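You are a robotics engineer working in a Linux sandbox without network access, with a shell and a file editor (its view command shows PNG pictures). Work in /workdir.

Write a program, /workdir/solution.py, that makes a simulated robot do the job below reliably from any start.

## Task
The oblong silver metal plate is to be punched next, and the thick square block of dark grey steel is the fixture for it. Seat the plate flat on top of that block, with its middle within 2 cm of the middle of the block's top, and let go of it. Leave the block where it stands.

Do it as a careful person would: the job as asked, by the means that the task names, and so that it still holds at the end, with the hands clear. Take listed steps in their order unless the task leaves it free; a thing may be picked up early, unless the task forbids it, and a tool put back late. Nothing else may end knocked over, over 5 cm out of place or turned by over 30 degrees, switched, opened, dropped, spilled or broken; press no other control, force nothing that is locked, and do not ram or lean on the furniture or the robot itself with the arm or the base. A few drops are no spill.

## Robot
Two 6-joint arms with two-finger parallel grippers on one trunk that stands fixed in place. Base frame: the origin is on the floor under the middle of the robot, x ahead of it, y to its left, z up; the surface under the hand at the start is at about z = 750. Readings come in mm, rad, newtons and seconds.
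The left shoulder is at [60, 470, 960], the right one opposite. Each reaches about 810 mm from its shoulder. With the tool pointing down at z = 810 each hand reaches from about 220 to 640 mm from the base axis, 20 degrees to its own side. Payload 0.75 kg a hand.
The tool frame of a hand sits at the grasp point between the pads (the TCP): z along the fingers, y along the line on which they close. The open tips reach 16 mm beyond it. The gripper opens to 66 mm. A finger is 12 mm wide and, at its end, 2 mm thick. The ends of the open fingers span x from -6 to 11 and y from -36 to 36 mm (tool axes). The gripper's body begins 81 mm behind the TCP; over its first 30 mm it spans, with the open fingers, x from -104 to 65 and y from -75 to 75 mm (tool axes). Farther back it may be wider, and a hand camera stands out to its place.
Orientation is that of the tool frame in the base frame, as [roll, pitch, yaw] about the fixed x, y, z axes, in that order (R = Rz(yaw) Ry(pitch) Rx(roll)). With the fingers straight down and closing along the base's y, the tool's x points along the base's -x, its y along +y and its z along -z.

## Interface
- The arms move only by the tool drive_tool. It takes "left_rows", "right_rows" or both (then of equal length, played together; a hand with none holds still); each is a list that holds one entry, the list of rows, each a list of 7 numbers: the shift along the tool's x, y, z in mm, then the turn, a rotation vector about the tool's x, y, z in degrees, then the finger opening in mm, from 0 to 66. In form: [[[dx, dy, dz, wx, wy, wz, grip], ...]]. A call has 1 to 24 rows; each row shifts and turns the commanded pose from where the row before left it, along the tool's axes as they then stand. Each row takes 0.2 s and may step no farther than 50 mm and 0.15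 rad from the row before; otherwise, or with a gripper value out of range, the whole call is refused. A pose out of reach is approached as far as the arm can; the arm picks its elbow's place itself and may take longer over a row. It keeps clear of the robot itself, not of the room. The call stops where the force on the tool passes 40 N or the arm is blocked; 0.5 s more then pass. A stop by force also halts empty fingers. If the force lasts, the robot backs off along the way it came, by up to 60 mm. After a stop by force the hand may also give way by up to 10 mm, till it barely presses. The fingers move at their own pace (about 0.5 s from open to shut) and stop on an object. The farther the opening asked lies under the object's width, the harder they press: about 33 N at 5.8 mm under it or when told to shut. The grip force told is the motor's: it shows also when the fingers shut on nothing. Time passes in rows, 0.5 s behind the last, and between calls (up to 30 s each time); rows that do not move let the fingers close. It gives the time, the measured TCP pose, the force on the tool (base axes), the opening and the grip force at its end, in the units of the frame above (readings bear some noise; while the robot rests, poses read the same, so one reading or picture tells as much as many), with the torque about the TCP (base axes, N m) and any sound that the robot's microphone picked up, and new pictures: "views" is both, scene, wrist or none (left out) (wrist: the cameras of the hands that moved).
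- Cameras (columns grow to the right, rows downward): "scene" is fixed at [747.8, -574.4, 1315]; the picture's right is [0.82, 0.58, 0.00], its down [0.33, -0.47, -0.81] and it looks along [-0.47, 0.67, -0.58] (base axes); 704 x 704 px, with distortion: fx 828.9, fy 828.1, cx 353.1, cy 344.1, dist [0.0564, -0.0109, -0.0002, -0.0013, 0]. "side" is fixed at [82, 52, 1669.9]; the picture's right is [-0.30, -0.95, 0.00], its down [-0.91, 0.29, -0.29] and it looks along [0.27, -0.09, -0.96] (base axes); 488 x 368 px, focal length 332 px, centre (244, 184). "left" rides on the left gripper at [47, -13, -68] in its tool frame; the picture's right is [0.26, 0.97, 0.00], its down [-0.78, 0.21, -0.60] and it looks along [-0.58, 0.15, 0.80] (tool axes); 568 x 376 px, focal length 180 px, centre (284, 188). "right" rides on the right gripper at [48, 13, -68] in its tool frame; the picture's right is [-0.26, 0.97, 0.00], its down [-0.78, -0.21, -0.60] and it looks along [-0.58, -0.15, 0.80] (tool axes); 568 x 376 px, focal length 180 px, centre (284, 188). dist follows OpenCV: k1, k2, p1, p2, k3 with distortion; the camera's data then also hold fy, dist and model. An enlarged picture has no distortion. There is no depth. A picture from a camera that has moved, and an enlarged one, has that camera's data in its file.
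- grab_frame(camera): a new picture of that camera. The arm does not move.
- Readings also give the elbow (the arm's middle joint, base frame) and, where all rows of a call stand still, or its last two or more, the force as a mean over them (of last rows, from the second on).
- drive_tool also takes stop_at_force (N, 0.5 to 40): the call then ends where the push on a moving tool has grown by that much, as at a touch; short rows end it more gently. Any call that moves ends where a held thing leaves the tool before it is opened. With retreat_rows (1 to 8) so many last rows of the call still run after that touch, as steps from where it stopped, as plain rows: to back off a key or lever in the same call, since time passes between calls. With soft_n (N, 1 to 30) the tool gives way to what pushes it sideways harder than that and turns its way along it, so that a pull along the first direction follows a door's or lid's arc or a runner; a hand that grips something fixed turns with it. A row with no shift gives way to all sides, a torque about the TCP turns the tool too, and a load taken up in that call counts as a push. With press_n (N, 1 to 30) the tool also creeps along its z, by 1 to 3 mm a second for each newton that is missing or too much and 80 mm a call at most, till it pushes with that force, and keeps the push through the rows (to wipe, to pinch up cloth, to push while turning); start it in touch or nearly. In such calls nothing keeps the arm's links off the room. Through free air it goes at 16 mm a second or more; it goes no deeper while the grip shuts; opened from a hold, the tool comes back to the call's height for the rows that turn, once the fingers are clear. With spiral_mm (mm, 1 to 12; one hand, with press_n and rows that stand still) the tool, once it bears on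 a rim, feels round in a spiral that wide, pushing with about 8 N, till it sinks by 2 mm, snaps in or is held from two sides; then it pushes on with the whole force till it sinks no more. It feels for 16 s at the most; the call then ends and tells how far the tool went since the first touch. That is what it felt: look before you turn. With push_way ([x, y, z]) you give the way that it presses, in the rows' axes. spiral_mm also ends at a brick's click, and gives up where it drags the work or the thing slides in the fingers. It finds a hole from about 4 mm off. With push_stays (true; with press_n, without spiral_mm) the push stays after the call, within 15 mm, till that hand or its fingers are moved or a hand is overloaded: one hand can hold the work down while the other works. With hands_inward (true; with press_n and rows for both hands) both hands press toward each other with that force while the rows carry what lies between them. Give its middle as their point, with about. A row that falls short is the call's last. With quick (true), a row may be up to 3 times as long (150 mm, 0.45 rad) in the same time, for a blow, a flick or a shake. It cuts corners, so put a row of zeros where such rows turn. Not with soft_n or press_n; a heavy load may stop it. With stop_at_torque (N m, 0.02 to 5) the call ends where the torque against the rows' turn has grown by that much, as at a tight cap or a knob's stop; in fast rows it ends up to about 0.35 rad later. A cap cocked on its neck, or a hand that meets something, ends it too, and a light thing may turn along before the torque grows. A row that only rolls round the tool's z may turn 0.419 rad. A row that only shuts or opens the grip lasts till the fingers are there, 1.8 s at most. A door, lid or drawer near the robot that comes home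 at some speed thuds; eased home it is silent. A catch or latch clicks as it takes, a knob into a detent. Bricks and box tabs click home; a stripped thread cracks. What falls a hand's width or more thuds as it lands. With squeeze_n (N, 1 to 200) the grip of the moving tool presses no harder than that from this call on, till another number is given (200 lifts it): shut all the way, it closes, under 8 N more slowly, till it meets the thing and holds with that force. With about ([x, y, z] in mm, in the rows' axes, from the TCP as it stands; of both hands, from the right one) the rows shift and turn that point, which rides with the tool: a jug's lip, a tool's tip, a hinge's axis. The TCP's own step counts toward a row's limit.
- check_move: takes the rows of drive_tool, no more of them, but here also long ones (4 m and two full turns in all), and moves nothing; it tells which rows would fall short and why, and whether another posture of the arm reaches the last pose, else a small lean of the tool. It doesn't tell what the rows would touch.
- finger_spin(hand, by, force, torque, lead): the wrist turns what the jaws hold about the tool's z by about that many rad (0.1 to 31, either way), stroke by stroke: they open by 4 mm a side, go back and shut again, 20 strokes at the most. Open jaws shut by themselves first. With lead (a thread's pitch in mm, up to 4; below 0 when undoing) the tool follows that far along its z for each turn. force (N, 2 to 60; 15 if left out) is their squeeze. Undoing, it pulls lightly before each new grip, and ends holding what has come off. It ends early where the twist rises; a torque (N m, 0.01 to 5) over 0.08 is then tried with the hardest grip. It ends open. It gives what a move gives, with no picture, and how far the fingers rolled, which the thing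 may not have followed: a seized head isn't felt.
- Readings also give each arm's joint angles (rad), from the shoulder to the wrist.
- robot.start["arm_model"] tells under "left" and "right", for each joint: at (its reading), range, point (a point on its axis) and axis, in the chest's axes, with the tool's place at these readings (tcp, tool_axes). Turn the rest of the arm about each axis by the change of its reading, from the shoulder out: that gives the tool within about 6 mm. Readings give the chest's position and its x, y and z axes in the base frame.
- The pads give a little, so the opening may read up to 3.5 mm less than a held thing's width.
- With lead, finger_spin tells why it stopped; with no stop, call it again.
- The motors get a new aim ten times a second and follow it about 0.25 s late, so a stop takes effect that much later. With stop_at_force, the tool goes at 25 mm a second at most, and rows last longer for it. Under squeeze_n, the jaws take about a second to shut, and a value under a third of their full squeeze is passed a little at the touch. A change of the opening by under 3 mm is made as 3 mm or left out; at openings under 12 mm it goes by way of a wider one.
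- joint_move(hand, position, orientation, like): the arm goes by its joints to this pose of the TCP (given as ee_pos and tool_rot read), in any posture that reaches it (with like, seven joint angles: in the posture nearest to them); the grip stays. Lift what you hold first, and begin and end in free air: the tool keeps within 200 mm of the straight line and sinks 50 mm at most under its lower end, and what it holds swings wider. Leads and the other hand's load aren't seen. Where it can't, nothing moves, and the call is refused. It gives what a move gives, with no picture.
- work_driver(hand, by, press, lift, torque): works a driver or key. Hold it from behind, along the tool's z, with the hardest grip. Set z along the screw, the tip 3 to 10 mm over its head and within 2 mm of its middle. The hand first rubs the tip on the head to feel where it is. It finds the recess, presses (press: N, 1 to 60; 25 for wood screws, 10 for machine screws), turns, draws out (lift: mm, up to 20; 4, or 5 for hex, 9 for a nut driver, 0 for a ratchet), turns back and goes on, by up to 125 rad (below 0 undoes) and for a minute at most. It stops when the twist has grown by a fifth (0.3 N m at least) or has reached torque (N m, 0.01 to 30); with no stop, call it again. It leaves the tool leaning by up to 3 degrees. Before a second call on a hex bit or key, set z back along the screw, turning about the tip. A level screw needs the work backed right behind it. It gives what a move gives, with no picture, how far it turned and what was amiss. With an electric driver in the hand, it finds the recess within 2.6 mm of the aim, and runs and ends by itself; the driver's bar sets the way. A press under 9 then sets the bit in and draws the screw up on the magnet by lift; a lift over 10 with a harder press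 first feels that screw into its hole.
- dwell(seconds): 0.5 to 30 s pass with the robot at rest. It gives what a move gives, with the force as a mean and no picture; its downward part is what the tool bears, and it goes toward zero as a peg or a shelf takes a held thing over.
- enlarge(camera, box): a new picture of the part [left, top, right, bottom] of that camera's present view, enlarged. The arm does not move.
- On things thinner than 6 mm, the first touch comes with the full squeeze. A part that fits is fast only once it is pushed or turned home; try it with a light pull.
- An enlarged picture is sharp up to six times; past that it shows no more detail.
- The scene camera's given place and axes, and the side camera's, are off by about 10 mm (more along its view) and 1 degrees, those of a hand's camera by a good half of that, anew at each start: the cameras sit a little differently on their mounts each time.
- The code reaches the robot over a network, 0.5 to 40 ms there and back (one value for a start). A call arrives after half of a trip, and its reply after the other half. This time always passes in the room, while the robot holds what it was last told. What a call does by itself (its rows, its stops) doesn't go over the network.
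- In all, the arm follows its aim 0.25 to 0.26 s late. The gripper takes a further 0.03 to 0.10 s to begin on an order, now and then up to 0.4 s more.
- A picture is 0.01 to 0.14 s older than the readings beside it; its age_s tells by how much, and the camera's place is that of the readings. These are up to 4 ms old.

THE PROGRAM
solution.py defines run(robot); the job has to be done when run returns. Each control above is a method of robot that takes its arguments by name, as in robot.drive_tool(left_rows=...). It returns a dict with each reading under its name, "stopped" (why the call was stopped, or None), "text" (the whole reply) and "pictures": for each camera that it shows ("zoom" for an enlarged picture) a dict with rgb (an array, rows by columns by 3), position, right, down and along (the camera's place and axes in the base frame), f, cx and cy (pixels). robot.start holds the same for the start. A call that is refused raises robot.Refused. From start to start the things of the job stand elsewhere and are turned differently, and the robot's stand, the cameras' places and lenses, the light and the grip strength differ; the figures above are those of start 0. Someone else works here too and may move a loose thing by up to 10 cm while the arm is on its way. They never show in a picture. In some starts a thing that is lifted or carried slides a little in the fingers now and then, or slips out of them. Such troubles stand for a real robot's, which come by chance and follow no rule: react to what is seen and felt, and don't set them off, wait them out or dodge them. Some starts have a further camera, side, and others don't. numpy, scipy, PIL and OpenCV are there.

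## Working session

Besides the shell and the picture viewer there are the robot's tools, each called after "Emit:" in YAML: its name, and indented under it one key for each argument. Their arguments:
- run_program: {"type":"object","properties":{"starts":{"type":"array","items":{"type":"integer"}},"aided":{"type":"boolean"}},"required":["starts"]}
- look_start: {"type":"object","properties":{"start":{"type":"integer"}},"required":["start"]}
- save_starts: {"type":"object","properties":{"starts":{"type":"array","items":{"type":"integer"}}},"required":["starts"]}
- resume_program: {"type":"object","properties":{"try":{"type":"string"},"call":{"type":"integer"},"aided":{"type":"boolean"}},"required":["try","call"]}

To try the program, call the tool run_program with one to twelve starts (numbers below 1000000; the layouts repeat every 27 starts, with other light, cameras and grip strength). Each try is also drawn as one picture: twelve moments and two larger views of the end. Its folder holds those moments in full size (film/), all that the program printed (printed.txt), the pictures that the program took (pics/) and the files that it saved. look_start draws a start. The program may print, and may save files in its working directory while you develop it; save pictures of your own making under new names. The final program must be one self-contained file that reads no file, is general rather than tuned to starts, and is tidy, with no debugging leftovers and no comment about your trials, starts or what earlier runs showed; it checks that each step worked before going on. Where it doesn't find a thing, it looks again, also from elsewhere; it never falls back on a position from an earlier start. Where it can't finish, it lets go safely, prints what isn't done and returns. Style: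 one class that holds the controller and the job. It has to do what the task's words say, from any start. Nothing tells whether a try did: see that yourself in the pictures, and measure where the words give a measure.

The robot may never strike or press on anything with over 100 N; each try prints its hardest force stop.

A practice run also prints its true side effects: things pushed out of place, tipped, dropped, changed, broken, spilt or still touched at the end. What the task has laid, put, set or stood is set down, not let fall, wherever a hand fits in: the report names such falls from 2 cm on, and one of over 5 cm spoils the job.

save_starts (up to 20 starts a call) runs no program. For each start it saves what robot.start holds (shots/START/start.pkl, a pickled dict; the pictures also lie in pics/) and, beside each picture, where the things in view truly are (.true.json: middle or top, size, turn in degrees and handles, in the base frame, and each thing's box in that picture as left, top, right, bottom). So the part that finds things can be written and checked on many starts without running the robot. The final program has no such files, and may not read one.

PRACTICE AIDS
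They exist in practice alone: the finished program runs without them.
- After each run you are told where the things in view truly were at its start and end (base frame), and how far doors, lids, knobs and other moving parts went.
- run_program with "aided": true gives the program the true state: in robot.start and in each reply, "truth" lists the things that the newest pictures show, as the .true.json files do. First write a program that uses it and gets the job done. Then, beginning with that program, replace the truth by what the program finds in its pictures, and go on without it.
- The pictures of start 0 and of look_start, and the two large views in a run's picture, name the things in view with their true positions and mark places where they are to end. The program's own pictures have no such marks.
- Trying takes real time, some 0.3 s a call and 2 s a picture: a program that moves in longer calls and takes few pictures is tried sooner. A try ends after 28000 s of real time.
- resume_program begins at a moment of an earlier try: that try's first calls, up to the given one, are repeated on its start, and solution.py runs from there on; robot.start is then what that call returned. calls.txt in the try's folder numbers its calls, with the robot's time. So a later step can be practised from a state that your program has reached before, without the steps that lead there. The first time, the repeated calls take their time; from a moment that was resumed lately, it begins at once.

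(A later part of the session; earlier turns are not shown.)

Emit:
run_program:
  starts: [8,17,1,13,26,22]
  aided: true

```text
start 8: the program ran to its end; ended at 223 s after 145 calls; force stops 0; side effects: none; picture: runs/011_start8/film.png
truly, at the start (base frame, mm): oblong blank backup plate middle [583.0, -48.0, 753.0], turned 143.0 degrees; punching block seat top [244.0, 152.0, 767.0], turned -117.0 degrees; steel punching block middle [244.0, 152.0, 760.0], turned 153.0 degrees; red display wedge middle [444.0, 15.0, 759.0], turned 180.0 degrees; black touchscreen wallet middle [516.0, -137.0, 756.0], turned -169.0 degrees; orange opening pick middle [527.0, -104.0, 751.0], turned 176.0 degrees; round power plug middle [509.0, -235.0, 755.0], turned 90.0 degrees; laminated guide board middle [507.0, 330.0, 752.0], turned 180.0 degrees; clear usb dongle middle [558.0, -77.0, 755.0], turned 68.0 degrees; handwritten note card middle [595.0, -129.0, 751.0], turned -176.0 degrees; grey node computer middle [637.0, 342.0, 772.0], turned 178.0 degrees; cased miner fan middle [661.0, 94.0, 784.0], turned to 0.0 degrees (shut 0.0, open 360.0); cased miner middle [640.0, 88.0, 772.0], turned -165.0 degrees; round power lead middle [622.0, -281.0, 753.0]; wallet on key middle [669.0, -129.0, 766.0], slid to -0.0 (shut 0.0, open 1.0); wallet ok key middle [670.0, -139.0, 766.0], slid to -0.0 (shut 0.0, open 1.0)
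truly, at the end (base frame, mm): oblong blank backup plate middle [223.0, 2.0, 752.0], turned 178.0 degrees; punching block seat top [244.0, 152.0, 767.0], turned -117.0 degrees; chip card reader middle [500.0, -516.0, 771.0], turned 180.0 degrees; white charging plug middle [511.0, -435.0, 754.0], turned 90.0 degrees; rubber stamp middle [460.0, -630.0, 790.0], turned -90.0 degrees; laminated guide board middle [507.0, 330.0, 752.0], turned 180.0 degrees; automatic centre punch middle [533.0, 595.0, 758.0], turned 180.0 degrees; teal chip card middle [620.0, -530.0, 753.0], turned 180.0 degrees; blue card tray middle [620.0, -530.0, 756.0], turned 180.0 degrees; white charging lead middle [622.0, -390.0, 753.0]; round power plug middle [509.0, -235.0, 755.0], turned 90.0 degrees; grey node computer middle [637.0, 342.0, 772.0], turned 178.0 degrees; grey plate tray middle [640.0, 535.0, 757.0], turned 180.0 degrees; voucher card middle [615.0, -660.0, 751.0], turned 180.0 degrees; round power lead middle [622.0, -281.0, 753.0]; ink pad middle [463.0, -765.0, 759.0], turned -90.0 degrees
truly, parts that move: cased miner fan turns from 0 (shut) to 360 (open) degrees: 0 at the start, 0 to 0 on the way, 0 at the end; wallet on key slides from 0 (shut) to 1 (open) mm: -0 at the start, -0 to -0 on the way, -0 at the end; wallet ok key slides from 0 (shut) to 1 (open) mm: -0 at the start, -0 to -0 on the way, -0 at the end; wallet down key slides from 0 (shut) to 1 (open) mm: -0 at the start, -0 to -0 on the way, -0 at the end; wallet f key slides from 0 (shut) to 1 (open) mm: -0 at the start, -0 to -0 on the way, -0 at the end; wallet delete key slides from 0 (shut) to 1 (open) mm: -0 at the start, -0 to -0 on the way, -0 at the end; wallet up key slides from 0 (shut) to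 1 (open) mm: -0 at the start, -0 to -0 on the way, -0 at the end; wallet e key slides from 0 (shut) to 1 (open) mm: -0 at the start, -0 to -0 on the way, -0 at the end
Setback: this grip does not bring the plate to the block.
Setback: the plate is not seen where it was.
Setback: the plate is not seen where it was.
Setback: the plate is not seen where it was.
Setback: the plate is not seen where it was.
Setback: the plate is not seen where it was.
Setback: the plate is not seen where it was.
Setback: the plate is not seen where it was.
Not done: the plate is not seated flat in the block.
calls 145 time 223.0

start 17: the program ran to its end; ended at 373 s after 388 calls; force stops 2, the hardest at 40 N; side effects: none; picture: runs/011_start17/film.png
truly, at the start (base frame, mm): oblong blank backup plate middle [482.0, 343.0, 753.0], turned -172.0 degrees; punching block seat top [252.0, 151.0, 767.0], turned 34.0 degrees; steel punching block middle [252.0, 151.0, 760.0], turned -56.0 degrees; red display wedge middle [338.0, 289.0, 759.0], turned -135.0 degrees; cased miner fan middle [436.0, 499.0, 784.0], turned to 0.0 degrees (shut 0.0, open 360.0); cased miner middle [426.0, 479.0, 772.0], turned -120.0 degrees; laminated guide board middle [161.0, 557.0, 752.0], turned -135.0 degrees; grey node computer middle [244.0, 657.0, 772.0], turned -137.0 degrees; black computer lid middle [380.0, 635.0, 774.0], turned -135.0 degrees; black mini computer middle [380.0, 635.0, 762.0], turned -135.0 degrees; clear usb dongle middle [484.0, 305.0, 755.0], turned 114.0 degrees; black touchscreen wallet middle [497.0, 233.0, 756.0], turned -124.0 degrees; signer select button middle [529.0, 403.0, 769.0], slid to -0.0 (shut 0.0, open 0.0); bare miner board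 fan middle [473.0, 597.0, 779.0], turned to 0.0 degrees (shut 0.0, open 360.0); bare miner board middle [459.0, 582.0, 769.0], turned -122.0 degrees; orange opening pick middle [481.0, 264.0, 751.0], turned -139.0 degrees
truly, at the end (base frame, mm): oblong blank backup plate middle [251.0, 153.0, 770.0], turned -55.0 degrees; punching block seat top [251.0, 153.0, 767.0], turned 35.0 degrees; cased miner fan middle [436.0, 499.0, 784.0], turned to 0.0 degrees (shut 0.0, open 360.0); cased miner middle [426.0, 479.0, 772.0], turned -120.0 degrees; signer select button middle [529.0, 403.0, 769.0], slid to -0.0 (shut 0.0, open 0.0); bare miner board middle [459.0, 582.0, 769.0], turned -122.0 degrees; black computer lid middle [380.0, 635.0, 774.0], turned -135.0 degrees; blue signer board middle [545.0, 420.0, 759.0], turned -136.0 degrees; black mini computer middle [380.0, 635.0, 762.0], turned -135.0 degrees; clear usb dongle middle [484.0, 305.0, 755.0], turned 114.0 degrees; stamped washer middle [580.0, 472.0, 752.0], turned -115.0 degrees; red display wedge middle [338.0, 289.0, 759.0], turned -135.0 degrees; plain washer middle [577.0, 382.0, 752.0], turned -135.0 degrees; spray bottle trigger middle [706.0, -409.0, 975.0], turned to -0.0 degrees (shut 0.0, open 20.0); water can middle [656.0, 584.0, 841.0], turned -114.0 degrees; orange opening pick middle [481.0, 264.0, 751.0], turned -139.0 degrees
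truly, parts that move: cased miner fan turns from 0 (shut) to 360 (open) degrees: 0 at the start, 0 to 0 on the way, 0 at the end; signer select button slides from 0 (shut) to 0 (open) mm: -0 at the start, -0 to -0 on the way, -0 at the end; bare miner board fan turns from 0 (shut) to 360 (open) degrees: 0 at the start, 0 to 0 on the way, 0 at the end; spray bottle trigger turns from 0 (shut) to 20 (open) degrees: -0 at the start, -0 to -0 on the way, -0 at the end; wallet on key slides from 0 (shut) to 1 (open) mm: -0 at the start, -0 to -0 on the way, -0 at the end; wallet f key slides from 0 (shut) to 1 (open) mm: -0 at the start, -0 to -0 on the way, -0 at the end; wallet ok key slides from 0 (shut) to 1 (open) mm: -0 at the start, -0 to -0 on the way, -0 at the end; wallet down key slides from 0 (shut) to 1 (open) mm: -0 at the start, -0 to -0 on the way, -0 at the end
Setback: the block is not seen where it was.
Setback: the block is not seen where it was.
Setback: the plate is not seen where it was.
Setback: the block is not seen where it was.
Setback: the block is not seen where it was.
Setback: the block is not seen where it was.
Setback: the arm was stopped: stopped in row 1 (left hand): the force on the tool passed its limit at 40 N (the readings are from after the stop); the commanded pose is now the measured one.
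Setback: the arm was stopped: stopped in row 1 (left hand): the force on the tool passed its limit at 40 N (the readings are from after the stop); the commanded pose is now the measured one.
Not done: the plate is not seated flat in the block.
calls 388 time 372.7

start 1: the program ran to its end; ended at 155 s after 170 calls; force stops 1, the hardest at 40 N; side effects: none; picture: runs/011_start1/film.png
truly, at the start (base frame, mm): oblong blank backup plate middle [583.0, -148.0, 753.0], turned 143.0 degrees; punching block seat top [272.0, -141.0, 767.0], turned 39.0 degrees; steel punching block middle [272.0, -141.0, 760.0], turned -51.0 degrees; red display wedge middle [444.0, -85.0, 759.0], turned 180.0 degrees; round power plug middle [509.0, -335.0, 755.0], turned 90.0 degrees; white charging plug middle [511.0, -535.0, 754.0], turned 90.0 degrees; black touchscreen wallet middle [516.0, -237.0, 756.0], turned -169.0 degrees; round power lead middle [622.0, -381.0, 753.0]; white charging lead middle [622.0, -490.0, 753.0]; orange opening pick middle [527.0, -204.0, 751.0], turned 176.0 degrees; chip card reader middle [500.0, -616.0, 771.0], turned 180.0 degrees; handwritten note card middle [595.0, -229.0, 751.0], turned -176.0 degrees; clear usb dongle middle [558.0, -177.0, 755.0], turned 68.0 degrees; cased miner reset button middle [606.0, -50.0, 778.0], slid to -0.0 (shut 0.0, open 1.0); wallet down key middle [670.0, -250.0, 766.0], slid to -0.0 (shut 0.0, open 1.0); laminated guide board middle [507.0, 230.0, 752.0], turned 180.0 degrees
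truly, at the end (base frame, mm): oblong blank backup plate middle [272.0, -138.0, 770.0], turned 129.0 degrees; punching block seat top [272.0, -139.0, 767.0], turned 39.0 degrees; automatic centre punch middle [533.0, 495.0, 758.0], turned 180.0 degrees; white charging plug middle [511.0, -535.0, 754.0], turned 90.0 degrees; chip card reader middle [500.0, -616.0, 771.0], turned 180.0 degrees; round power plug middle [509.0, -335.0, 755.0], turned 90.0 degrees; microfibre cloth middle [316.0, 669.0, 753.0], its own corners [[145.0, 833.0, 753.0], [154.0, 509.0, 754.0], [477.0, 512.0, 754.0], [468.0, 835.0, 755.0]], 100% lying open; spare washer middle [609.0, 566.0, 754.0], turned -146.0 degrees; white charging lead middle [622.0, -490.0, 753.0]; grey plate tray middle [640.0, 435.0, 757.0], turned 180.0 degrees; round power lead middle [622.0, -381.0, 753.0]; rubber stamp middle [460.0, -730.0, 790.0], turned -90.0 degrees; yellow washer tray middle [640.0, 550.0, 757.0], turned 180.0 degrees; black touchscreen wallet middle [516.0, -237.0, 756.0], turned -169.0 degrees; spare washer middle [640.0, 566.0, 754.0], turned -163.0 degrees; laminated guide board middle [507.0, 230.0, 752.0], turned 180.0 degrees
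truly, parts that move: cased miner reset button slides from 0 (shut) to 1 (open) mm: -0 at the start, -0 to -0 on the way, -0 at the end; wallet down key slides from 0 (shut) to 1 (open) mm: -0 at the start, -0 to -0 on the way, -0 at the end; signer select button slides from 0 (shut) to 0 (open) mm: -0 at the start, -0 to -0 on the way, -0 at the end; wallet on key slides from 0 (shut) to 1 (open) mm: -0 at the start, -0 to -0 on the way, -0 at the end; cased miner page button slides from 0 (shut) to 1 (open) mm: -0 at the start, -0 to -0 on the way, -0 at the end; wallet ok key slides from 0 (shut) to 1 (open) mm: -0 at the start, -0 to -0 on the way, -0 at the end; wallet f key slides from 0 (shut) to 1 (open) mm: -0 at the start, -0 to -0 on the way, -0 at the end; wallet delete key slides from 0 (shut) to 1 (open) mm: -0 at the start, -0 to -0 on the way, -0 at the end
Setback: the arm was stopped: stopped in row 1 (right hand): the force on the tool passed its limit at 40 N (the readings are from after the stop); the commanded pose is now the measured one.
The plate is seated in the block.
calls 170 time 154.7

start 13: the program ran to its end; ended at 192 s after 190 calls; force stops 0; side effects: none; picture: runs/011_start13/film.png
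truly, at the start (base frame, mm): oblong blank backup plate middle [583.0, -98.0, 753.0], turned 143.0 degrees; punching block seat top [344.0, 147.0, 767.0], turned 44.0 degrees; steel punching block middle [344.0, 147.0, 760.0], turned -46.0 degrees; touchscreen wallet side button middle [481.0, -157.0, 757.0], slid to -0.0 (shut 0.0, open 0.0); black touchscreen wallet middle [516.0, -187.0, 756.0], turned -169.0 degrees; red display wedge middle [444.0, -35.0, 759.0], turned 180.0 degrees; orange opening pick middle [527.0, -154.0, 751.0], turned 176.0 degrees; laminated guide board middle [507.0, 280.0, 752.0], turned 180.0 degrees; round power plug middle [509.0, -285.0, 755.0], turned 90.0 degrees; clear usb dongle middle [558.0, -127.0, 755.0], turned 68.0 degrees; handwritten note card middle [595.0, -179.0, 751.0], turned -176.0 degrees; grey node computer middle [637.0, 292.0, 772.0], turned 178.0 degrees; wallet on key middle [669.0, -179.0, 766.0], slid to -0.0 (shut 0.0, open 1.0); wallet ok key middle [670.0, -189.0, 766.0], slid to -0.0 (shut 0.0, open 1.0); cased miner middle [640.0, 38.0, 772.0], turned -165.0 degrees; wallet down key middle [670.0, -200.0, 766.0], slid to -0.0 (shut 0.0, open 1.0)
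truly, at the end (base frame, mm): oblong blank backup plate middle [251.0, 117.0, 752.0], turned -158.0 degrees; punching block seat top [344.0, 147.0, 767.0], turned 44.0 degrees; centre punch tip middle [473.0, 545.0, 758.0], slid to -0.0 (shut 0.0, open 12.0); chip card reader middle [500.0, -566.0, 771.0], turned 180.0 degrees; white charging plug middle [511.0, -485.0, 754.0], turned 90.0 degrees; automatic centre punch middle [533.0, 545.0, 758.0], turned 180.0 degrees; rubber stamp middle [460.0, -680.0, 790.0], turned -90.0 degrees; laminated guide board middle [507.0, 280.0, 752.0], turned 180.0 degrees; round power plug middle [509.0, -285.0, 755.0], turned 90.0 degrees; white charging lead middle [622.0, -440.0, 753.0]; spare washer middle [609.0, 584.0, 754.0], turned -95.0 degrees; grey plate tray middle [640.0, 485.0, 757.0], turned 180.0 degrees; teal chip card middle [620.0, -580.0, 753.0], turned 180.0 degrees; blue card tray middle [620.0, -580.0, 756.0], turned 180.0 degrees; spare washer middle [609.0, 616.0, 754.0], turned -146.0 degrees; microfibre cloth middle [316.0, 719.0, 753.0], its own corners [[145.0, 883.0, 753.0], [154.0, 559.0, 754.0], [477.0, 562.0, 754.0], [468.0, 885.0, 755.0]], 100% lying open
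truly, parts that move: touchscreen wallet side button slides from 0 (shut) to 0 (open) mm: -0 at the start, -0 to -0 on the way, -0 at the end; wallet on key slides from 0 (shut) to 1 (open) mm: -0 at the start, -0 to -0 on the way, -0 at the end; wallet ok key slides from 0 (shut) to 1 (open) mm: -0 at the start, -0 to -0 on the way, -0 at the end; wallet down key slides from 0 (shut) to 1 (open) mm: -0 at the start, -0 to -0 on the way, -0 at the end; cased miner reset button slides from 0 (shut) to 1 (open) mm: -0 at the start, -0 to -0 on the way, -0 at the end; cased miner page button slides from 0 (shut) to 1 (open) mm: -0 at the start, -0 to -0 on the way, -0 at the end; centre punch tip slides from 0 (shut) to 12 (open) mm: -0 at the start, -0 to -0 on the way, -0 at the end; wallet f key slides from 0 (shut) to 1 (open) mm: -0 at the start, -0 to -0 on the way, -0 at the end
Setback: this grip does not bring the plate to the block.
Setback: the arm was stopped: stopped in row 1 (right hand): the held thing left the tool; the commanded pose is now the measured one.
Setback: this grip does not bring the plate to the block.
Setback: the arm was stopped: stopped in row 8 (right hand): the held thing left the tool; the commanded pose is now the measured one.
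Setback: the block is not seen where it was.
Setback: the arm was stopped: stopped in row 8 (left hand): the held thing left the tool; the commanded pose is now the measured one.
Setback: the plate is not seen where it was.
Setback: the plate is not seen where it was.
Not done: the plate is not seated flat in the block.
calls 190 time 192.4

start 26: the program ran to its end; ended at 83 s after 81 calls; force stops 0; side effects: none; picture: runs/011_start26/film.png
truly, at the start (base frame, mm): oblong blank backup plate middle [633.0, -148.0, 753.0], turned 143.0 degrees; punching block seat top [309.0, 119.0, 767.0], turned 70.0 degrees; steel punching block middle [309.0, 119.0, 760.0], turned -20.0 degrees; red display wedge middle [494.0, -85.0, 759.0], turned 180.0 degrees; black touchscreen wallet middle [566.0, -237.0, 756.0], turned -169.0 degrees; orange opening pick middle [577.0, -204.0, 751.0], turned 176.0 degrees; round power plug middle [559.0, -335.0, 755.0], turned 90.0 degrees; clear usb dongle middle [608.0, -177.0, 755.0], turned 68.0 degrees; laminated guide board middle [557.0, 230.0, 752.0], turned 180.0 degrees; handwritten note card middle [645.0, -229.0, 751.0], turned -176.0 degrees
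truly, at the end (base frame, mm): oblong blank backup plate middle [308.0, 119.0, 770.0], turned 160.0 degrees; punching block seat top [309.0, 119.0, 767.0], turned 70.0 degrees; white charging plug middle [561.0, -535.0, 754.0], turned 90.0 degrees; microfibre cloth middle [366.0, 669.0, 753.0], its own corners [[195.0, 833.0, 753.0], [204.0, 509.0, 754.0], [527.0, 512.0, 754.0], [518.0, 835.0, 755.0]], 100% lying open; round power plug middle [559.0, -335.0, 755.0], turned 90.0 degrees; chip card reader middle [550.0, -616.0, 771.0], turned 180.0 degrees; black touchscreen wallet middle [566.0, -237.0, 756.0], turned -169.0 degrees; white charging lead middle [672.0, -490.0, 753.0]; round power lead middle [672.0, -381.0, 753.0]; laminated guide board middle [557.0, 230.0, 752.0], turned 180.0 degrees; grey plate tray middle [690.0, 435.0, 757.0], turned 180.0 degrees; orange opening pick middle [577.0, -204.0, 751.0], turned 176.0 degrees; teal chip card middle [670.0, -630.0, 753.0], turned 180.0 degrees; blue card tray middle [670.0, -630.0, 756.0], turned 180.0 degrees; handwritten note card middle [645.0, -229.0, 751.0], turned -176.0 degrees; clear usb dongle middle [608.0, -177.0, 755.0], turned 68.0 degrees
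truly, parts that move: cased miner fan turns from 0 (shut) to 360 (open) degrees: 0 at the start, 0 to 0 on the way, 0 at the end; signer select button slides from 0 (shut) to 0 (open) mm: -0 at the start, -0 to -0 on the way, -0 at the end; wallet on key slides from 0 (shut) to 1 (open) mm: -0 at the start, -0 to -0 on the way, -0 at the end; wallet ok key slides from 0 (shut) to 1 (open) mm: -0 at the start, -0 to -0 on the way, -0 at the end; wallet down key slides from 0 (shut) to 1 (open) mm: -0 at the start, -0 to -0 on the way, -0 at the end; wallet f key slides from 0 (shut) to 1 (open) mm: -0 at the start, -0 to -0 on the way, -0 at the end; wallet delete key slides from 0 (shut) to 1 (open) mm: -0 at the start, -0 to -0 on the way, -0 at the end; wallet up key slides from 0 (shut) to 1 (open) mm: -0 at the start, -0 to -0 on the way, -0 at the end
The plate is seated in the block.
calls 81 time 82.7

start 22: the program ran to its end; ended at 152 s after 156 calls; force stops 0; side effects: none; picture: runs/011_start22/film.png
truly, at the start (base frame, mm): oblong blank backup plate middle [633.0, -148.0, 753.0], turned 143.0 degrees; punching block seat top [359.0, -27.0, 767.0], turned -4.0 degrees; black touchscreen wallet middle [566.0, -237.0, 756.0], turned -169.0 degrees; round power plug middle [560.0, -335.0, 755.0], turned 90.0 degrees; orange opening pick middle [577.0, -204.0, 751.0], turned 176.0 degrees; steel punching block middle [359.0, -27.0, 760.0], turned -94.0 degrees; red display wedge middle [494.0, -85.0, 759.0], turned -180.0 degrees; clear usb dongle middle [608.0, -177.0, 755.0], turned 69.0 degrees; handwritten note card middle [645.0, -229.0, 751.0], turned -176.0 degrees; round power lead middle [672.0, -381.0, 753.0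]; wallet ok key middle [720.0, -239.0, 766.0], slid to -0.0 (shut 0.0, open 1.0); wallet on key middle [719.0, -228.0, 766.0], slid to -0.0 (shut 0.0, open 1.0); wallet delete key middle [730.0, -239.0, 766.0], slid to -0.0 (shut 0.0, open 1.0); wallet f key middle [730.0, -228.0, 766.0], slid to -0.0 (shut 0.0, open 1.0); clear keypad wallet middle [734.0, -258.0, 759.0], turned -178.0 degrees; wallet e key middle [741.0, -228.0, 766.0], slid to -0.0 (shut 0.0, open 1.0)
truly, at the end (base frame, mm): oblong blank backup plate middle [364.0, -20.0, 770.0], turned 176.0 degrees; punching block seat top [363.0, -20.0, 767.0], turned -4.0 degrees; centre punch tip middle [523.0, 495.0, 758.0], slid to -0.0 (shut 0.0, open 12.0); white charging plug middle [561.0, -535.0, 754.0], turned 90.0 degrees; automatic centre punch middle [583.0, 495.0, 758.0], turned 180.0 degrees; chip card reader middle [550.0, -616.0, 771.0], turned -180.0 degrees; microfibre cloth middle [366.0, 669.0, 753.0], its own corners [[195.0, 833.0, 753.0], [204.0, 509.0, 754.0], [527.0, 512.0, 754.0], [518.0, 835.0, 755.0]], 100% lying open; round power plug middle [560.0, -335.0, 755.0], turned 90.0 degrees; rubber stamp middle [510.0, -730.0, 790.0], turned -90.0 degrees; spare washer middle [659.0, 534.0, 754.0], turned -95.0 degrees; white charging lead middle [672.0, -489.0, 753.0]; spare washer middle [659.0, 566.0, 754.0], turned -146.0 degrees; black touchscreen wallet middle [566.0, -237.0, 756.0], turned -169.0 degrees; round power lead middle [672.0, -381.0, 753.0]; laminated guide board middle [557.0, 230.0, 752.0], turned 180.0 degrees; grey plate tray middle [690.0, 435.0, 757.0], turned 180.0 degrees
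truly, parts that move: wallet ok key slides from 0 (shut) to 1 (open) mm: -0 at the start, -0 to -0 on the way, -0 at the end; wallet on key slides from 0 (shut) to 1 (open) mm: -0 at the start, -0 to -0 on the way, -0 at the end; wallet delete key slides from 0 (shut) to 1 (open) mm: -0 at the start, -0 to -0 on the way, -0 at the end; wallet f key slides from 0 (shut) to 1 (open) mm: -0 at the start, -0 to -0 on the way, -0 at the end; wallet e key slides from 0 (shut) to 1 (open) mm: -0 at the start, -0 to -0 on the way, -0 at the end; touchscreen wallet side button slides from 0 (shut) to 0 (open) mm: -0 at the start, -0 to -0 on the way, -0 at the end; signer select button slides from 0 (shut) to 0 (open) mm: -0 at the start, -0 to -0 on the way, -0 at the end; centre punch tip slides from 0 (shut) to 12 (open) mm: -0 at the start, -0 to -0 on the way, -0 at the end
Setback: the arm was stopped: stopped in row 1 (right hand): the held thing left the tool; the commanded pose is now the measured one.
Setback: the arm was stopped: stopped in row 3 (right hand): the held thing left the tool; the commanded pose is now the measured one.
The plate is seated in the block.
calls 156 time 152.0
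```

```bash
cd /workdir; cut -c1-190 runs/011_start8/trace.txt | head -60
```

```text
[0 0s] == locate plate right
  see#2 scene plate P [578.8 -49.7 746.6] [144.3  -0.   -0.2] TRUE [583.0, -48.0, 753.0] 143.0 0 B [244.0, 152.0] 153.0
[2 0s] == locate block right
  see#4 scene block B [236.4 142.5 768.3] [64.6  0.  -0.1] TRUE [583.0, -48.0, 753.0] 143.0 0 B [244.0, 152.0] 153.0
  move [ 395.  470. 1001.] lean 0 miss [-0.1 -0.2 -0.4] [-0.7 -0.1 -0.2] lag [  5   8   5 -12  -4   9] F [0.4, -1.5, 6.8]
[5 8s] == inspect block right
  move [216.  98. 886.] lean 25 miss [-0.7  0.2  1.6] [-0.1 -0.7  0.2] lag [ -3  10  -5  11  -8 -10] F [-3.7, -19.0, 0.6]
  see#8 right block B [244.7 143.5 762.8] [64.4  0.2 -0.5] TRUE [583.0, -48.0, 753.0] 143.0 0 B [244.0, 152.0] 153.0
[8 12s] == inspect plate right
  move [544. -97. 867.] lean 30 miss [-1.7  2.6  3.1] [ 0.3  0.2 -0.2] lag [ -6  11  -3   1 -10 -12] F [-17.0, -10.2, 2.6]
  see#11 right plate NONE at [ 593.6 -132.8  755. ] TRUE [583.0, -48.0, 753.0] 143.0 0 B [244.0, 152.0] 153.0
  see#12 right plate P [582.6 -54.1 752.2] [144.    0.2   0.1] TRUE [583.0, -48.0, 753.0] 143.0 0 B [244.0, 152.0] 153.0
  fingers [ 7.8 -1.  -3. ] 0.66 singles [ 7.8 -1.  -3. ] 0.69 [ 7.8 -0.8 -3.4] 0.76 [ 7.8 -1.  -2.6] 0.54
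[12 17s] == pick right
  grip 56 56.2 0.1
  move [563. -79. 805.] lean 40 miss [-1.8  0.8  0.2] [-0.2  0.6 -0. ] lag [  0   8  10  18 -19 -23] F [-5.7, -4.5, 5.2]
  see#15 right plate P [583.8 -54.9 752.1] [143.8   0.4   0. ] TRUE [583.0, -48.0, 753.0] 143.0 0 B [244.0, 152.0] 153.0
  move [581. -56. 780.] lean 40 miss [-0.8 -0.8  1.3] [0.1 0.4 0. ] lag [  3  13 -10  -9  -3   5] F [-19.5, -12.6, 5.4]
  see#17 right plate P [583.9 -55.6 752.1] [143.8   0.4   0.1] TRUE [583.0, -48.0, 753.0] 143.0 0 B [244.0, 152.0] 153.0
  creep 6 False left [ 0.6 -1.2 -0.1] [ 0.2 -0.3  0. ] lag [ -2   6   9  -9 -12   2] F [-6.2, -3.8, 5.6]
  creep 5 True left [-0.6  0.7 -6.2] [0.  0.2 0.3] lag [ -1  16   7   2  -6 -10] F [-13.7, -11.9, 10.6]
  grip 0 39.4 32.6
  see#31 right plate P [591.5 -50.6 781.7] [143.6   1.4  -2.4] tip [-3.8  0.1 -3.2] TRUE [591.0, -43.0, 783.0] 143.0 3 B [244.0, 152.0] 153.0
[31 34s] == carry right
Setback: this grip does not bring the plate to the block.
[32 34s] == set_aside right
  move [279.   0. 812.] lean 34 miss [ 3.1  1.1 -1.1] [-0.2 -0.1 -0.4] lag [  4 -35  17  20  -5 -23] F [9.9, 13.2, -9.5]
  move [279.   0. 784.] lean 34 miss [2.1 0.7 1.3] [ 0.  -0.1 -0.1] lag [  4   7  12  13  -9 -12] F [1.2, 1.3, 4.6]
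  creep 14 True left [ -2.4   1.1 -20. ] [-0.   0.3 -0. ] lag [-2 30  1  0 -2  8] F [-7.7, -11.0, 13.6]
  grip 56 56.6 0.0
  move [ 403. -469.  998.] lean 0 miss [-0.5 -0.3 -2.2] [ 0.9  0.2 -0.1] lag [  8   5  -9 -20   6  15] F [-13.5, -0.2, -5.7]
[55 62s] == inspect block left
  move [229. 151. 895.] lean 10 miss [0.7 2.2 3.1] [ 0.1 -0.7  0.3] lag [  0  19  -9  12 -12 -11] F [-3.6, 11.1, 1.4]
  see#58 left block B [252.5 128.8 768.1] [62.7  2.4 -3.1] TRUE [277.0, 10.0, 752.0] 179.0 0 B [244.0, 152.0] 153.0
[58 67s] == inspect plate left
  move [281.  20. 880.] lean 10 miss [0.7 1.2 0.4] [-0.  -0.3  0. ] lag [ -1  12 -10   9   8  -5] F [-9.0, 14.3, -1.0]
  see#61 left plate NONE at [427.7 -56.9 755. ] TRUE [277.0, 10.0, 752.0] 179.0 0 B [244.0, 152.0] 153.0
  see#62 left plate NONE at [ 419.1 -105.9  755. ] TRUE [277.0, 10.0, 752.0] 179.0 0 B [244.0, 152.0] 153.0
  see#63 left plate P [279.  -21.9 752.8] [179.5   2.    3.5] TRUE [277.0, 10.0, 752.0] 179.0 0 B [244.0, 152.0] 153.0
  fingers [-7.4  3.6  5.2] 0.66 singles [-7.4  3.8  5.8] 0.52 [-7.4  3.6  4.8] 0.74 [-7.2  3.6  4.8] 0.74
[63 71s] == pick left
  grip 56 56.2 0.0
  move [273.  -0. 816.] lean 14 miss [3.8 0.8 0.3] [ 0.1 -0.3  0. ] lag [ 7  5 12 11 -9 -3] F [0.8, -0.2, 5.2]
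  see#66 left plate NONE at [279.  -21.9 752.8] TRUE [223.0, 2.0, 752.0] 178.0 0 B [244.0, 152.0] 153.0
Setback: the plate is not seen where it was.
[67 77s] == inspect block left
  move [229. 137. 899.] lean 10 miss [1.2 0.6 1.2] [-0.2 -0.6  0.2] lag [  2 -23   3   7   6  -5] F [8.0, -13.2, -4.6]
  see#70 left block B [252.5 128.  767.4] [62.6  2.3 -3. ] TRUE [223.0, 2.0, 752.0] 178.0 0 B [244.0, 152.0] 153.0
[70 81s] == inspect plate left
  move [276.   3. 884.] lean 10 miss [-0.2  1.5  0.3] [ 0.2 -0.5  0. ] lag [ -5  12 -11  15   5 -10] F [-8.5, 16.0, -0.8]
  see#73 left plate NONE at [ 419.4 -135.8  755. ] TRUE [223.0, 2.0, 752.0] 178.0 0 B [244.0, 152.0] 153.0
  see#74 left plate NONE at [ 449.2 -142.2  755. ] TRUE [223.0, 2.0, 752.0] 178.0 0 B [244.0, 152.0] 153.0
  see#75 left plate NONE at [ 406.8 -119.3  755. ] TRUE [223.0, 2.0, 752.0] 178.0 0 B [244.0, 152.0] 153.0
  see#76 left plate NONE at [199.2 -72.4 755. ] TRUE [223.0, 2.0, 752.0] 178.0 0 B [244.0, 152.0] 153.0
  see#77 left plate P [223.4 -30.2 751.1] [178.6   2.1   3.6] TRUE [223.0, 2.0, 752.0] 178.0 0 B [244.0, 152.0] 153.0
  fingers [-7.2  3.6  4.8] 0.74 singles [-7.4  3.6  4.8] 0.74 [-7.2  3.6  4.8] 0.74 [-7.4  3.6  5. ] 0.73 [-7.2  3.6  4.8] 0.74
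[77 85s] == pick left
  grip 56 56.2 0.1
  move [224. -44. 817.] lean 7 miss [ 3.5  0.6 -1. ] [ 0.4 -0.7 -0.2] lag [ 3  1  3 11 -2  4] F [-6.4, 25.0, 1.1]
  see#81 left plate NONE at [223.4 -30.2 751.1] TRUE [223.0, 2.0, 752.0] 178.0 0 B [244.0, 152.0] 153.0
```

```bash
cd /workdir; cut -c1-200 runs/011_start17/trace.txt | head -75; echo ...; tail -22 runs/011_start17/trace.txt | cut -c1-200
```

```text
[0 0s] == locate plate right
  see#2 scene plate P [497.6 348.2 756.7] [-172.2    0.9    0.2] TRUE [482.0, 343.0, 753.0] -172.0 0 B [252.0, 151.0] -56.0
[2 0s] == locate block right
  see#4 scene block B [269.6 158.  773.8] [33.7 -0.7 -0.7] TRUE [482.0, 343.0, 753.0] -172.0 0 B [252.0, 151.0] -56.0
  move [ 395. -470. 1001.] lean 0 miss [-3.8 -1.  -0.4] [ 1.4 -0.5  0.2] lag [ 16 -10 -25 -25   5  23] F [5.0, 0.7, -4.7]
[6 11s] == inspect block left
  move [260. 172. 895.] lean 10 miss [ 3.7  1.1 -1.4] [ 0.5 -0.1 -0. ] lag [ 10  -2   4   6 -12   0] F [-6.5, 10.5, 0.1]
  see#9 left block B [258.4 157.5 766.5] [29.9 -2.  -0.5] TRUE [482.0, 343.0, 753.0] -172.0 0 B [252.0, 151.0] -56.0
[9 14s] == inspect plate left
  move [481. 346. 880.] lean 10 miss [-1.8  2.3 -1.8] [ 0.4  0.4 -0.3] lag [ 0  6 -8 -1 -3  9] F [-13.3, 4.1, -0.1]
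  see#12 left plate P [481.  352.4 751.4] [-175.7    0.7   -2.1] TRUE [482.0, 343.0, 753.0] -172.0 0 B [252.0, 151.0] -56.0
  fingers [ 6.8  4.6 -0.2] 0.55 singles [6.8 4.8 0.6] 0.41 [ 7.   4.6 -1. ] 0.69 [6.6 4.6 0. ] 0.57
[12 18s] == pick left
  grip 56 56.1 0.1
  move [476. 353. 813.] lean 8 miss [ 0.2 -0.2 -1.7] [-0.   0.3 -0.1] lag [ -1   1   0   2 -10  -2] F [-11.6, 1.9, 3.3]
  see#15 left plate P [484.9 346.  750.5] [-176.1    0.7   -1.2] TRUE [482.0, 343.0, 753.0] -172.0 0 B [252.0, 151.0] -56.0
  move [480. 340. 778.] lean 9 miss [-1.5  0.1 -0.4] [ 0.2  0.4 -0.1] lag [  0   6  -3   9 -15 -10] F [-12.0, 4.0, 5.2]
  see#17 left plate P [485.1 344.8 751.1] [-176.2    0.8   -1. ] TRUE [482.0, 343.0, 753.0] -172.0 0 B [252.0, 151.0] -56.0
  creep 4 False left [0.  0.7 1. ] [-0.1 -0.3  0. ] lag [ 0  0  1  4 -5 -7] F [-12.8, 3.3, 3.6]
  creep 5 True left [-0.3 -0.9 -6.3] [0.3 0.1 0.3] lag [  3  15   7   0 -25   7] F [-5.7, 3.3, 19.9]
  grip 0 39.4 26.7
  see#29 left plate P [502.5 340.6 791.2] [-175.9    5.8    0.4] tip [-4.4 -0.6 -2.1] TRUE [499.0, 340.0, 793.0] -172.0 5 B [252.0, 151.0] -56.0
[29 36s] == carry left
  move [251. 157. 810.] lean 5 miss [1.5 1.9 0.6] [ 0.6 -0.4 -0. ] lag [  1 -26   8  15 -16  -9] F [7.7, -12.0, -5.4]
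  see#31 left block B [267.3 155.  745.8] [-62.1   1.6  -2.5] rel [-18.7  -8.2  49. ] [2.5 3.8 5.3] tip [-4.6 -0.7 -1.8] TRUE [250.0, 165.0, 796.0] -146.0 6 B [252.0, 151.0] -56.0
[31 40s] == lower left
  move [265. 152. 778.] lean 4 miss [ 2.8 -1.   8.9] [-0.6 -1.2  0.3] lag [ -2  34 -10  20  -6 -22] F [-10.8, 13.2, 20.8]
  see#33 left block P [267.7 158.9 771.8] [-152.    -0.7    0.6] tip [-4.4 -0.7 -1.6] TRUE [265.0, 156.0, 773.0] -148.0 3 B [252.0, 151.0] -56.0
Setback: the block is not seen where it was.
[34 43s] == set_aside left
  move [345.   9. 811.] lean 4 miss [ 0.1  3.7 -7.5] [ 0.9 -0.1 -0. ] lag [  2  -3 -13   7   8   0] F [-11.1, 18.9, 1.8]
  move [345.   9. 783.] lean 4 miss [-1.1  2.1 -5.5] [0.7 0.2 0.1] lag [  1  -3   8   8 -11  -9] F [1.4, -2.4, 4.2]
  creep 12 True left [  0.8   0.4 -19.5] [0.3 0.4 0. ] lag [  0  18   8  13 -11  -7] F [-2.4, 3.8, 15.7]
  grip 56 54.9 0.1
[53 65s] == inspect block left
  move [258. 162. 896.] lean 10 miss [ 0.7  0.9 -0.1] [-0.2 -0.2  0. ] lag [  0 -24   2   5   0  -3] F [6.1, -11.9, -2.2]
  see#57 left block B [259.3 156.5 765.2] [30.  -2.  -1.9] TRUE [347.0, 4.0, 752.0] 4.0 0 B [252.0, 151.0] -56.0
[57 73s] == inspect plate left
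  move [336.  10. 881.] lean 10 miss [-0.9  0.9 -5.9] [ 0.9  0.  -0.2] lag [-1 -4 -3 13 -1 -7] F [-9.1, 14.8, -0.8]
  see#60 left plate NONE at [513.3 -88.8 755. ] TRUE [347.0, 4.0, 752.0] 4.0 0 B [252.0, 151.0] -56.0
  see#61 left plate NONE at [481.7 -81.3 755. ] TRUE [347.0, 4.0, 752.0] 4.0 0 B [252.0, 151.0] -56.0
  see#62 left plate NONE at [466.6 -75.2 755. ] TRUE [347.0, 4.0, 752.0] 4.0 0 B [252.0, 151.0] -56.0
  see#63 left plate NONE at [497.8 -83.  755. ] TRUE [347.0, 4.0, 752.0] 4.0 0 B [252.0, 151.0] -56.0
  see#64 left plate NONE at [199.8  -8.4 755. ] TRUE [347.0, 4.0, 752.0] 4.0 0 B [252.0, 151.0] -56.0
  see#65 left plate P [354.    6.7 749.6] [ 0.5 -2.4  0.7] TRUE [347.0, 4.0, 752.0] 4.0 0 B [252.0, 151.0] -56.0
  fingers [ 6.8  4.8 -0.4] 0.65 singles [ 7.   4.6 -1. ] 0.69 [6.6 4.6 0. ] 0.57 [ 6.8  4.8 -0.8] 0.71 [ 6.8  4.8 -0.4] 0.65
[65 76s] == pick left
  grip 56 56.1 0.0
  move [347.   9. 811.] lean 10 miss [-0.   2.4 -6.6] [ 1.  -0.2  0.2] lag [-4 -4  4 11 -5 -7] F [2.1, -5.0, 4.7]
  see#68 left plate P [350.4   5.8 750.5] [ 0.1 -2.   0.8] TRUE [347.0, 4.0, 752.0] 4.0 0 B [252.0, 151.0] -56.0
  move [345.   0. 778.] lean 9 miss [-1.8  3.3 -7.2] [ 0.9 -0.2  0. ] lag [ -1  -1 -14  17  -1 -14] F [-8.8, 15.8, 4.7]
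  see#70 left plate P [349.6   5.1 751. ] [ 0.  -2.   0.8] TRUE [347.0, 4.0, 752.0] 4.0 0 B [252.0, 151.0] -56.0
  creep 1 False left [-0.7  0.6 -0.9] [-0.1  0.1  0.4] lag [-3 -6 -4 12 -4 -6] F [-5.8, 8.2, 4.0]
  creep 6 True left [-0.8 -1.2 -6.7] [-0.   0.1  0.1] lag [  1   3  11  11 -24   1] F [-7.7, 12.3, 13.5]
  grip 0 39.4 26.9
  see#80 left plate P [356.6  -5.2 781.2] [-1.1 -3.9 -1.9] tip [-2.7 -0.5 -1.9] TRUE [354.0, -6.0, 782.0] 2.0 3 B [252.0, 151.0] -56.0
[80 91s] == carry left
  move [252. 155. 808.] lean 6 miss [ 1.4  3.3 -1. ] [ 0.3 -0.4 -0.1] lag [  6 -26  -1   9  -3   0] F [7.4, -11.9, -6.0]
  see#82 left block B [255.  153.4 766.5] [-60.7  -0.2   2.5] rel [-13.3   7.7  25.6] [0.5 4.5 0.1] tip [-2.7 -0.5 -1.8] TRUE [251.0, 166.0, 793.0] 34.0 4 B [252.0, 151.0] -56.0
[82 94s] == lower left
  move [251. 148. 798.] lean 5 miss [-0.1  4.7 -4.2] [0.7 0.2 0.1] lag [  6   0 -12   9   4   3] F [-5.1, 12.1, 2.4]
  see#84 left block P [250.9 162.3 778.9] [29.4 -2.6  6.4] tip [-2.7 -0.5 -1.8] TRUE [248.0, 160.0, 779.0] 34.0 7 B [252.0, 151.0] -56.0
Setback: the block is not seen where it was.
[85 96s] == set_aside left
  move [375.  -9. 812.] lean 4 miss [-0.9  2.  -9. ] [1.1 0.4 0.1] lag [ -3 -12   3   9  -5  -8] F [-15.5, 21.5, 0.7]
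  move [375.  -9. 784.] lean 4 miss [-0.4  1.4 -6.7] [ 0.6 -0.   0.1] lag [-3 -6 10 11 -6 -8] F [3.3, -5.5, 4.6]
  creep 9 True left [ -0.7  -1.3 -20.1] [ 0.5  0.3 -0.1] lag [ 4 10  4  7  0 -6] F [0.6, 2.4, 8.9]
  grip 56 55.5 0.1
[100 113s] == inspect block left
  move [246. 160. 896.] lean 10 miss [-0.7  0.4 -0. ] [ 0.3 -0.7  0.1] lag [ -7 -25   3  15  -5 -18] F [8.5, -11.5, -0.2]
  see#103 left block B [259.8 155.7 767. ] [29.8 -2.  -0.7] TRUE [376.0, -3.0, 752.0] 3.0 0 B [252.0, 151.0] -56.0
[103 116s] == inspect plate left
  move [376.  20. 879.] lean 15 miss [-2.7  5.3 -6.8] [0.8 0.2 0. ] lag [ -2  12 -34  10  14  -5] F [-13.4, 15.0, -1.0]
  see#106 left plate NONE at [521.9 -86.9 755. ] TRUE [376.0, -3.0, 752.0] 3.0 0 B [252.0, 151.0] -56.0
  see#107 left plate NONE at [382.8   4.5 755. ] TRUE [376.0, -3.0, 752.0] 3.0 0 B [252.0, 151.0] -56.0
...
  move [253. 150. 799.] lean 4 miss [-0.7  0.4  3.5] [ 0.2  0.1 -0.7] lag [ -3  15  -2   5 -21   6] F [-7.1, 10.0, 3.0]
  see#339 left block B [256.8 147.7 767.4] [-151.     1.4   -0.6] rel [-4.8 -1.5 19.7] [-0.6  4.9  0.1] tip [-3.4 -0.4 -1.4] TRUE [256.0, 155.0, 788.0] -57.0 5 B [252.0, 151.0] -56.0
  creep 7 False left [ 0.2 -0.2 -0.3] [ 0.2 -0.  -0.2] lag [  4  25   0   0 -15  11] F [2.6, -0.8, 5.0]
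  see#347 left block B [256.5 147.5 767.4] [-150.3    1.3    0.5] rel [-2.7 -1.3 10.9] [-0.7  5.8 -0.8] tip [-3.4 -0.4 -1.4] TRUE [254.0, 154.0, 779.0] -57.0 6 B [252.0, 151.0] -56.0
  creep 2 False left [-0.7  0.3  0.7] [-0.5 -0.4  0.2] lag [  2  23   1   1 -16  14] F [3.0, -2.9, 5.0]
  see#350 left block B [256.7 147.3 767.3] [-150.7    1.5   -0.3] rel [-1.8 -2.   8.4] [0.2 5.7 0.3] tip [-3.4 -0.4 -1.3] TRUE [253.0, 154.0, 777.0] -56.0 6 B [252.0, 151.0] -56.0
  creep 8 True left [-0.2 -1.8 -3.5] [0.6 0.2 0.2] lag [  3  41   2  -3 -18  19] F [-1.2, 2.7, 16.3]
  creep 7 True left [ 0.2 -0.8 -3.4] [ 0.1  0.2 -0.2] lag [ 13  54   8  22 -10   7] F [4.5, 7.7, 17.4]
  see#366 left block B [256.6 146.9 767.8] [-150.7    1.5   -0.3] rel [ 0.3 -1.1  3.5] [-0.3 -0.3  0.1] tip [-3.2 -0.5 -1.2] TRUE [252.0, 152.0, 772.0] -57.0 1 B [252.0, 151.0] -56.0
  grip 52 51.8 0.0
[368 348s] == work_home left
  move [253. 141. 829.] lean 10 miss [ 0.  -0.2  7.3] [-0.3 -0.2 -1.1] lag [  3  -8   8  -9 -21  28] F [4.6, -7.9, -5.8]
  see#371 left block B [255.2 155.7 766.9] [-59.5  -0.5   1.8] rel [-0.9 -0.2  2.8] [-0.   3.7 -0.3] TRUE [249.0, 153.0, 771.0] -55.0 4 B [250.0, 152.0] -55.0
  grip 0 0.0 20.8
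  move [249. 153. 796.] lean 11 miss [ 0.7 -1.7  5.9] [-0.3  0.  -1. ] lag [  0  21  14 -18 -24  36] F [0.8, -3.7, 5.8]
  creep 9 True left [ -1.1  -0.6 -11.3] [ 0.8  0.3 -0.2] lag [  8  47  -2 -11 -18  32] F [-3.3, 8.8, 22.6]
  press 4 [-4.2, 11.1, 23.9]
Setback: the arm was stopped: stopped in row 1 (left hand): the force on the tool passed its limit at 40 N (the readings are from after the stop); the commanded pose is now the measured one.
[384 365s] == withdraw left
  move [ 402.  465. 1000.] lean 0 miss [-0.8  3.6 -3.8] [-1.   0.5 -0.1] lag [ 19   1 -10 -15   5  23] F [-13.4, -1.6, -5.8]
Not done: the plate is not seated flat in the block.
calls 388 time 372.7
```

```bash
cd /workdir; grep -v "plate NONE at \[ \?[345]" runs/011_start13/trace.txt | cut -c1-175 | grep -v "^  move\|fingers" | sed 's/ B \[344.0, 147.0\] -46.0//' | tail -n +8 | head -64
```

```text
[9 13s] == pick right
  grip 56 56.0 0.1
  see#12 right plate P [575.2 -84.6 748.8] [147.4   1.8   1.4] TRUE [583.0, -98.0, 753.0] 143.0 0
  see#14 right plate P [576.5 -85.  749.9] [147.3   1.9   1.4] TRUE [583.0, -98.0, 753.0] 143.0 0
  creep 5 False left [-1.5 -0.5 -1.9] [0.  0.2 0.1] lag [-4  9  4  1 -5 -4] F [-11.9, -6.3, 5.0]
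  creep 7 True left [-1.   2.2 -4.3] [-0.3  0.4 -0. ] lag [ 2 18  6 -4 -4 -1] F [-6.2, -5.3, 10.1]
  grip 0 39.3 27.4
  see#29 right plate P [588.2 -82.4 783.3] [147.5   3.3  -1. ] tip [-2.1  0.3 -3.6] TRUE [595.0, -97.0, 787.0] 143.0 3
[29 30s] == carry right
Setback: this grip does not bring the plate to the block.
[30 31s] == set_aside right
Setback: the arm was stopped: stopped in row 1 (right hand): the held thing left the tool; the commanded pose is now the measured one.
[33 34s] == inspect plate right
  see#37 right plate P [588.9 -85.5 747.3] [148.8   1.7   1.5] TRUE [597.0, -97.0, 753.0] 145.0 0
[37 36s] == pick right
  grip 56 56.0 0.0
  see#40 right plate P [588.7 -83.5 748.7] [149.    1.9   1.4] TRUE [597.0, -97.0, 753.0] 145.0 0
  see#42 right plate P [589.9 -83.6 749.7] [149.    1.9   1.5] TRUE [597.0, -97.0, 753.0] 145.0 0
  creep 7 False left [-0.  -0.1  0.6] [ 0.1  0.  -0. ] lag [-2 11  2  0 -6 -3] F [-20.7, -11.8, 4.8]
  creep 7 True left [-1.1  0.5 -4.9] [-0.3  0.3  0.1] lag [-2 25  4 -5 -2  3] F [4.2, 1.9, 9.6]
  grip 0 39.3 26.7
  see#59 right plate P [602.3 -79.7 787.8] [149.    3.4  -1.5] tip [-1.9  0.1 -3.1] TRUE [610.0, -94.0, 791.0] 145.0 3
[59 56s] == carry right
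Setback: this grip does not bring the plate to the block.
[59 56s] == set_aside right
Setback: the arm was stopped: stopped in row 8 (right hand): the held thing left the tool; the commanded pose is now the measured one.
[64 68s] == inspect block left
  see#67 left block B [346.9 154.7 764.3] [38.7 -2.1  0.8] TRUE [487.0, -68.0, 753.0] 158.0 0
[67 71s] == inspect plate left
  see#70 left plate P [491.2 -68.3 754.5] [153.8   0.6  -3.7] TRUE [487.0, -68.0, 753.0] 158.0 0
[70 75s] == pick left
  grip 56 56.0 0.1
  see#73 left plate P [491.3 -68.5 755.3] [154.5   1.   -4.5] TRUE [487.0, -68.0, 753.0] 158.0 0
  see#75 left plate P [490.7 -67.7 755. ] [154.6   0.9  -4.6] TRUE [487.0, -68.0, 753.0] 158.0 0
  creep 1 False left [ 0.1  0.6 -1.3] [-0.2 -0.7 -0.2] lag [ -1 -10  16 -23  -9  10] F [-13.6, 23.9, 6.1]
  creep 9 False left [-1.2 -0.6 -4.7] [ 0.1  0.  -0.1] lag [  5   4  22 -12 -15   7] F [4.0, -8.0, 7.8]
  grip 0 41.0 26.5
  see#88 left plate P [493.6 -74.7 779. ] [155.3   2.5  -2.8] tip [-3.  -0.4 -3. ] TRUE [490.0, -74.0, 777.0] 159.0 2
[88 91s] == carry left
  see#91 left block B [340.6 143.1 764.6] [-141.     0.1    1.7] rel [-15.   -3.6  22.1] [-0.7 11.1 -2.1] tip [-4.4 -0.4 -0.8] TRUE [353.0, 160.0, 790.0] 43.0 11 B [344.0, 147
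[91 100s] == lower left
  see#93 left block B [340.7 142.  765.1] [-140.9    0.     2.1] rel [-2.   1.2 14.6] [ 0.   5.8 -0.1] tip [-4.4 -0.4 -0.9] TRUE [347.0, 148.0, 782.0] 44.0 6 B [344.0, 147.0] 
  creep 5 False left [0.4 0.4 2.5] [-0.1 -0.3 -0.1] lag [ 2 -6  3 -5 -3 -3] F [-3.9, 3.8, 3.3]
  see#99 left block B [340.3 141.9 765.1] [-140.9    0.1    2.1] rel [-0.6 -0.4  8.8] [ 0.1  5.7 -0.3] tip [-4.4 -0.4 -0.8] TRUE [344.0, 148.0, 777.0] 44.0 6 B [344.0, 147.0] 
  creep 0 False left [0.8 0.3 1. ] [-0.1 -0.4 -0.2] lag [ 2 -6  3 -5 -3 -3] F [-3.9, 3.8, 3.3]
  see#100 left block B [340.4 141.9 765.1] [-140.8    0.     2.1] rel [-0.5 -0.2  8.9] [-0.   5.7 -0.2] tip [-4.4 -0.4 -0.8] TRUE [344.0, 148.0, 777.0] 44.0 6 B [344.0, 147.0]
  creep 8 False left [ 0.  -1.6 -2.7] [ 0.4  0.3 -0.1] lag [  5  12  10 -22  -2  16] F [3.4, 0.4, 10.4]
  creep 8 False left [ 2.5 -1.  -1.3] [ 0.1  0.3 -0.1] lag [ 28  29  18 -20  -5  22] F [9.9, 5.5, 19.5]
  see#117 left block NONE at [340.4 141.9 765.1] tip [-4.4 -0.4 -0.8] TRUE [344.0, 145.0, 771.0] 44.0 3
Setback: the block is not seen where it was.
[118 119s] == set_aside left
  creep 11 True left [ -0.4   2.3 -22. ] [0.6 0.  0.4] lag [ 2 21  7  0  2 11] F [-4.3, 6.4, 14.2]
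  grip 56 55.3 0.1
[136 143s] == inspect block left
  see#139 left block B [350.7 151.4 765.5] [38.9 -2.2  0.1] TRUE [298.0, 19.0, 752.0] -176.0 0
[139 147s] == inspect plate left
  see#144 left plate P [304.6  20.  748.8] [178.7   1.8  -0.8] TRUE [298.0, 19.0, 752.0] -176.0 0
[144 151s] == pick left
  grip 56 55.9 0.0
  see#147 left plate P [302.6  18.9 749.8] [178.4   1.7  -0.8] TRUE [298.0, 19.0, 752.0] -176.0 0
  see#149 left plate P [301.7  17.8 750.3] [178.3   1.7  -0.7] TRUE [298.0, 19.0, 752.0] -176.0 0
  creep 3 False left [-0.7 -0.6 -1.8] [-0.3  0.   0.4] lag [  5  -2  11  -2 -17   0] F [-6.1, 11.8, 6.0]
  creep 7 True left [-0.5  0.5 -6.1] [-0.   0.1 -0.2] lag [  0  15  12  -9 -15  -9] F [-3.7, 7.3, 15.2]
  grip 0 39.7 26.9
```

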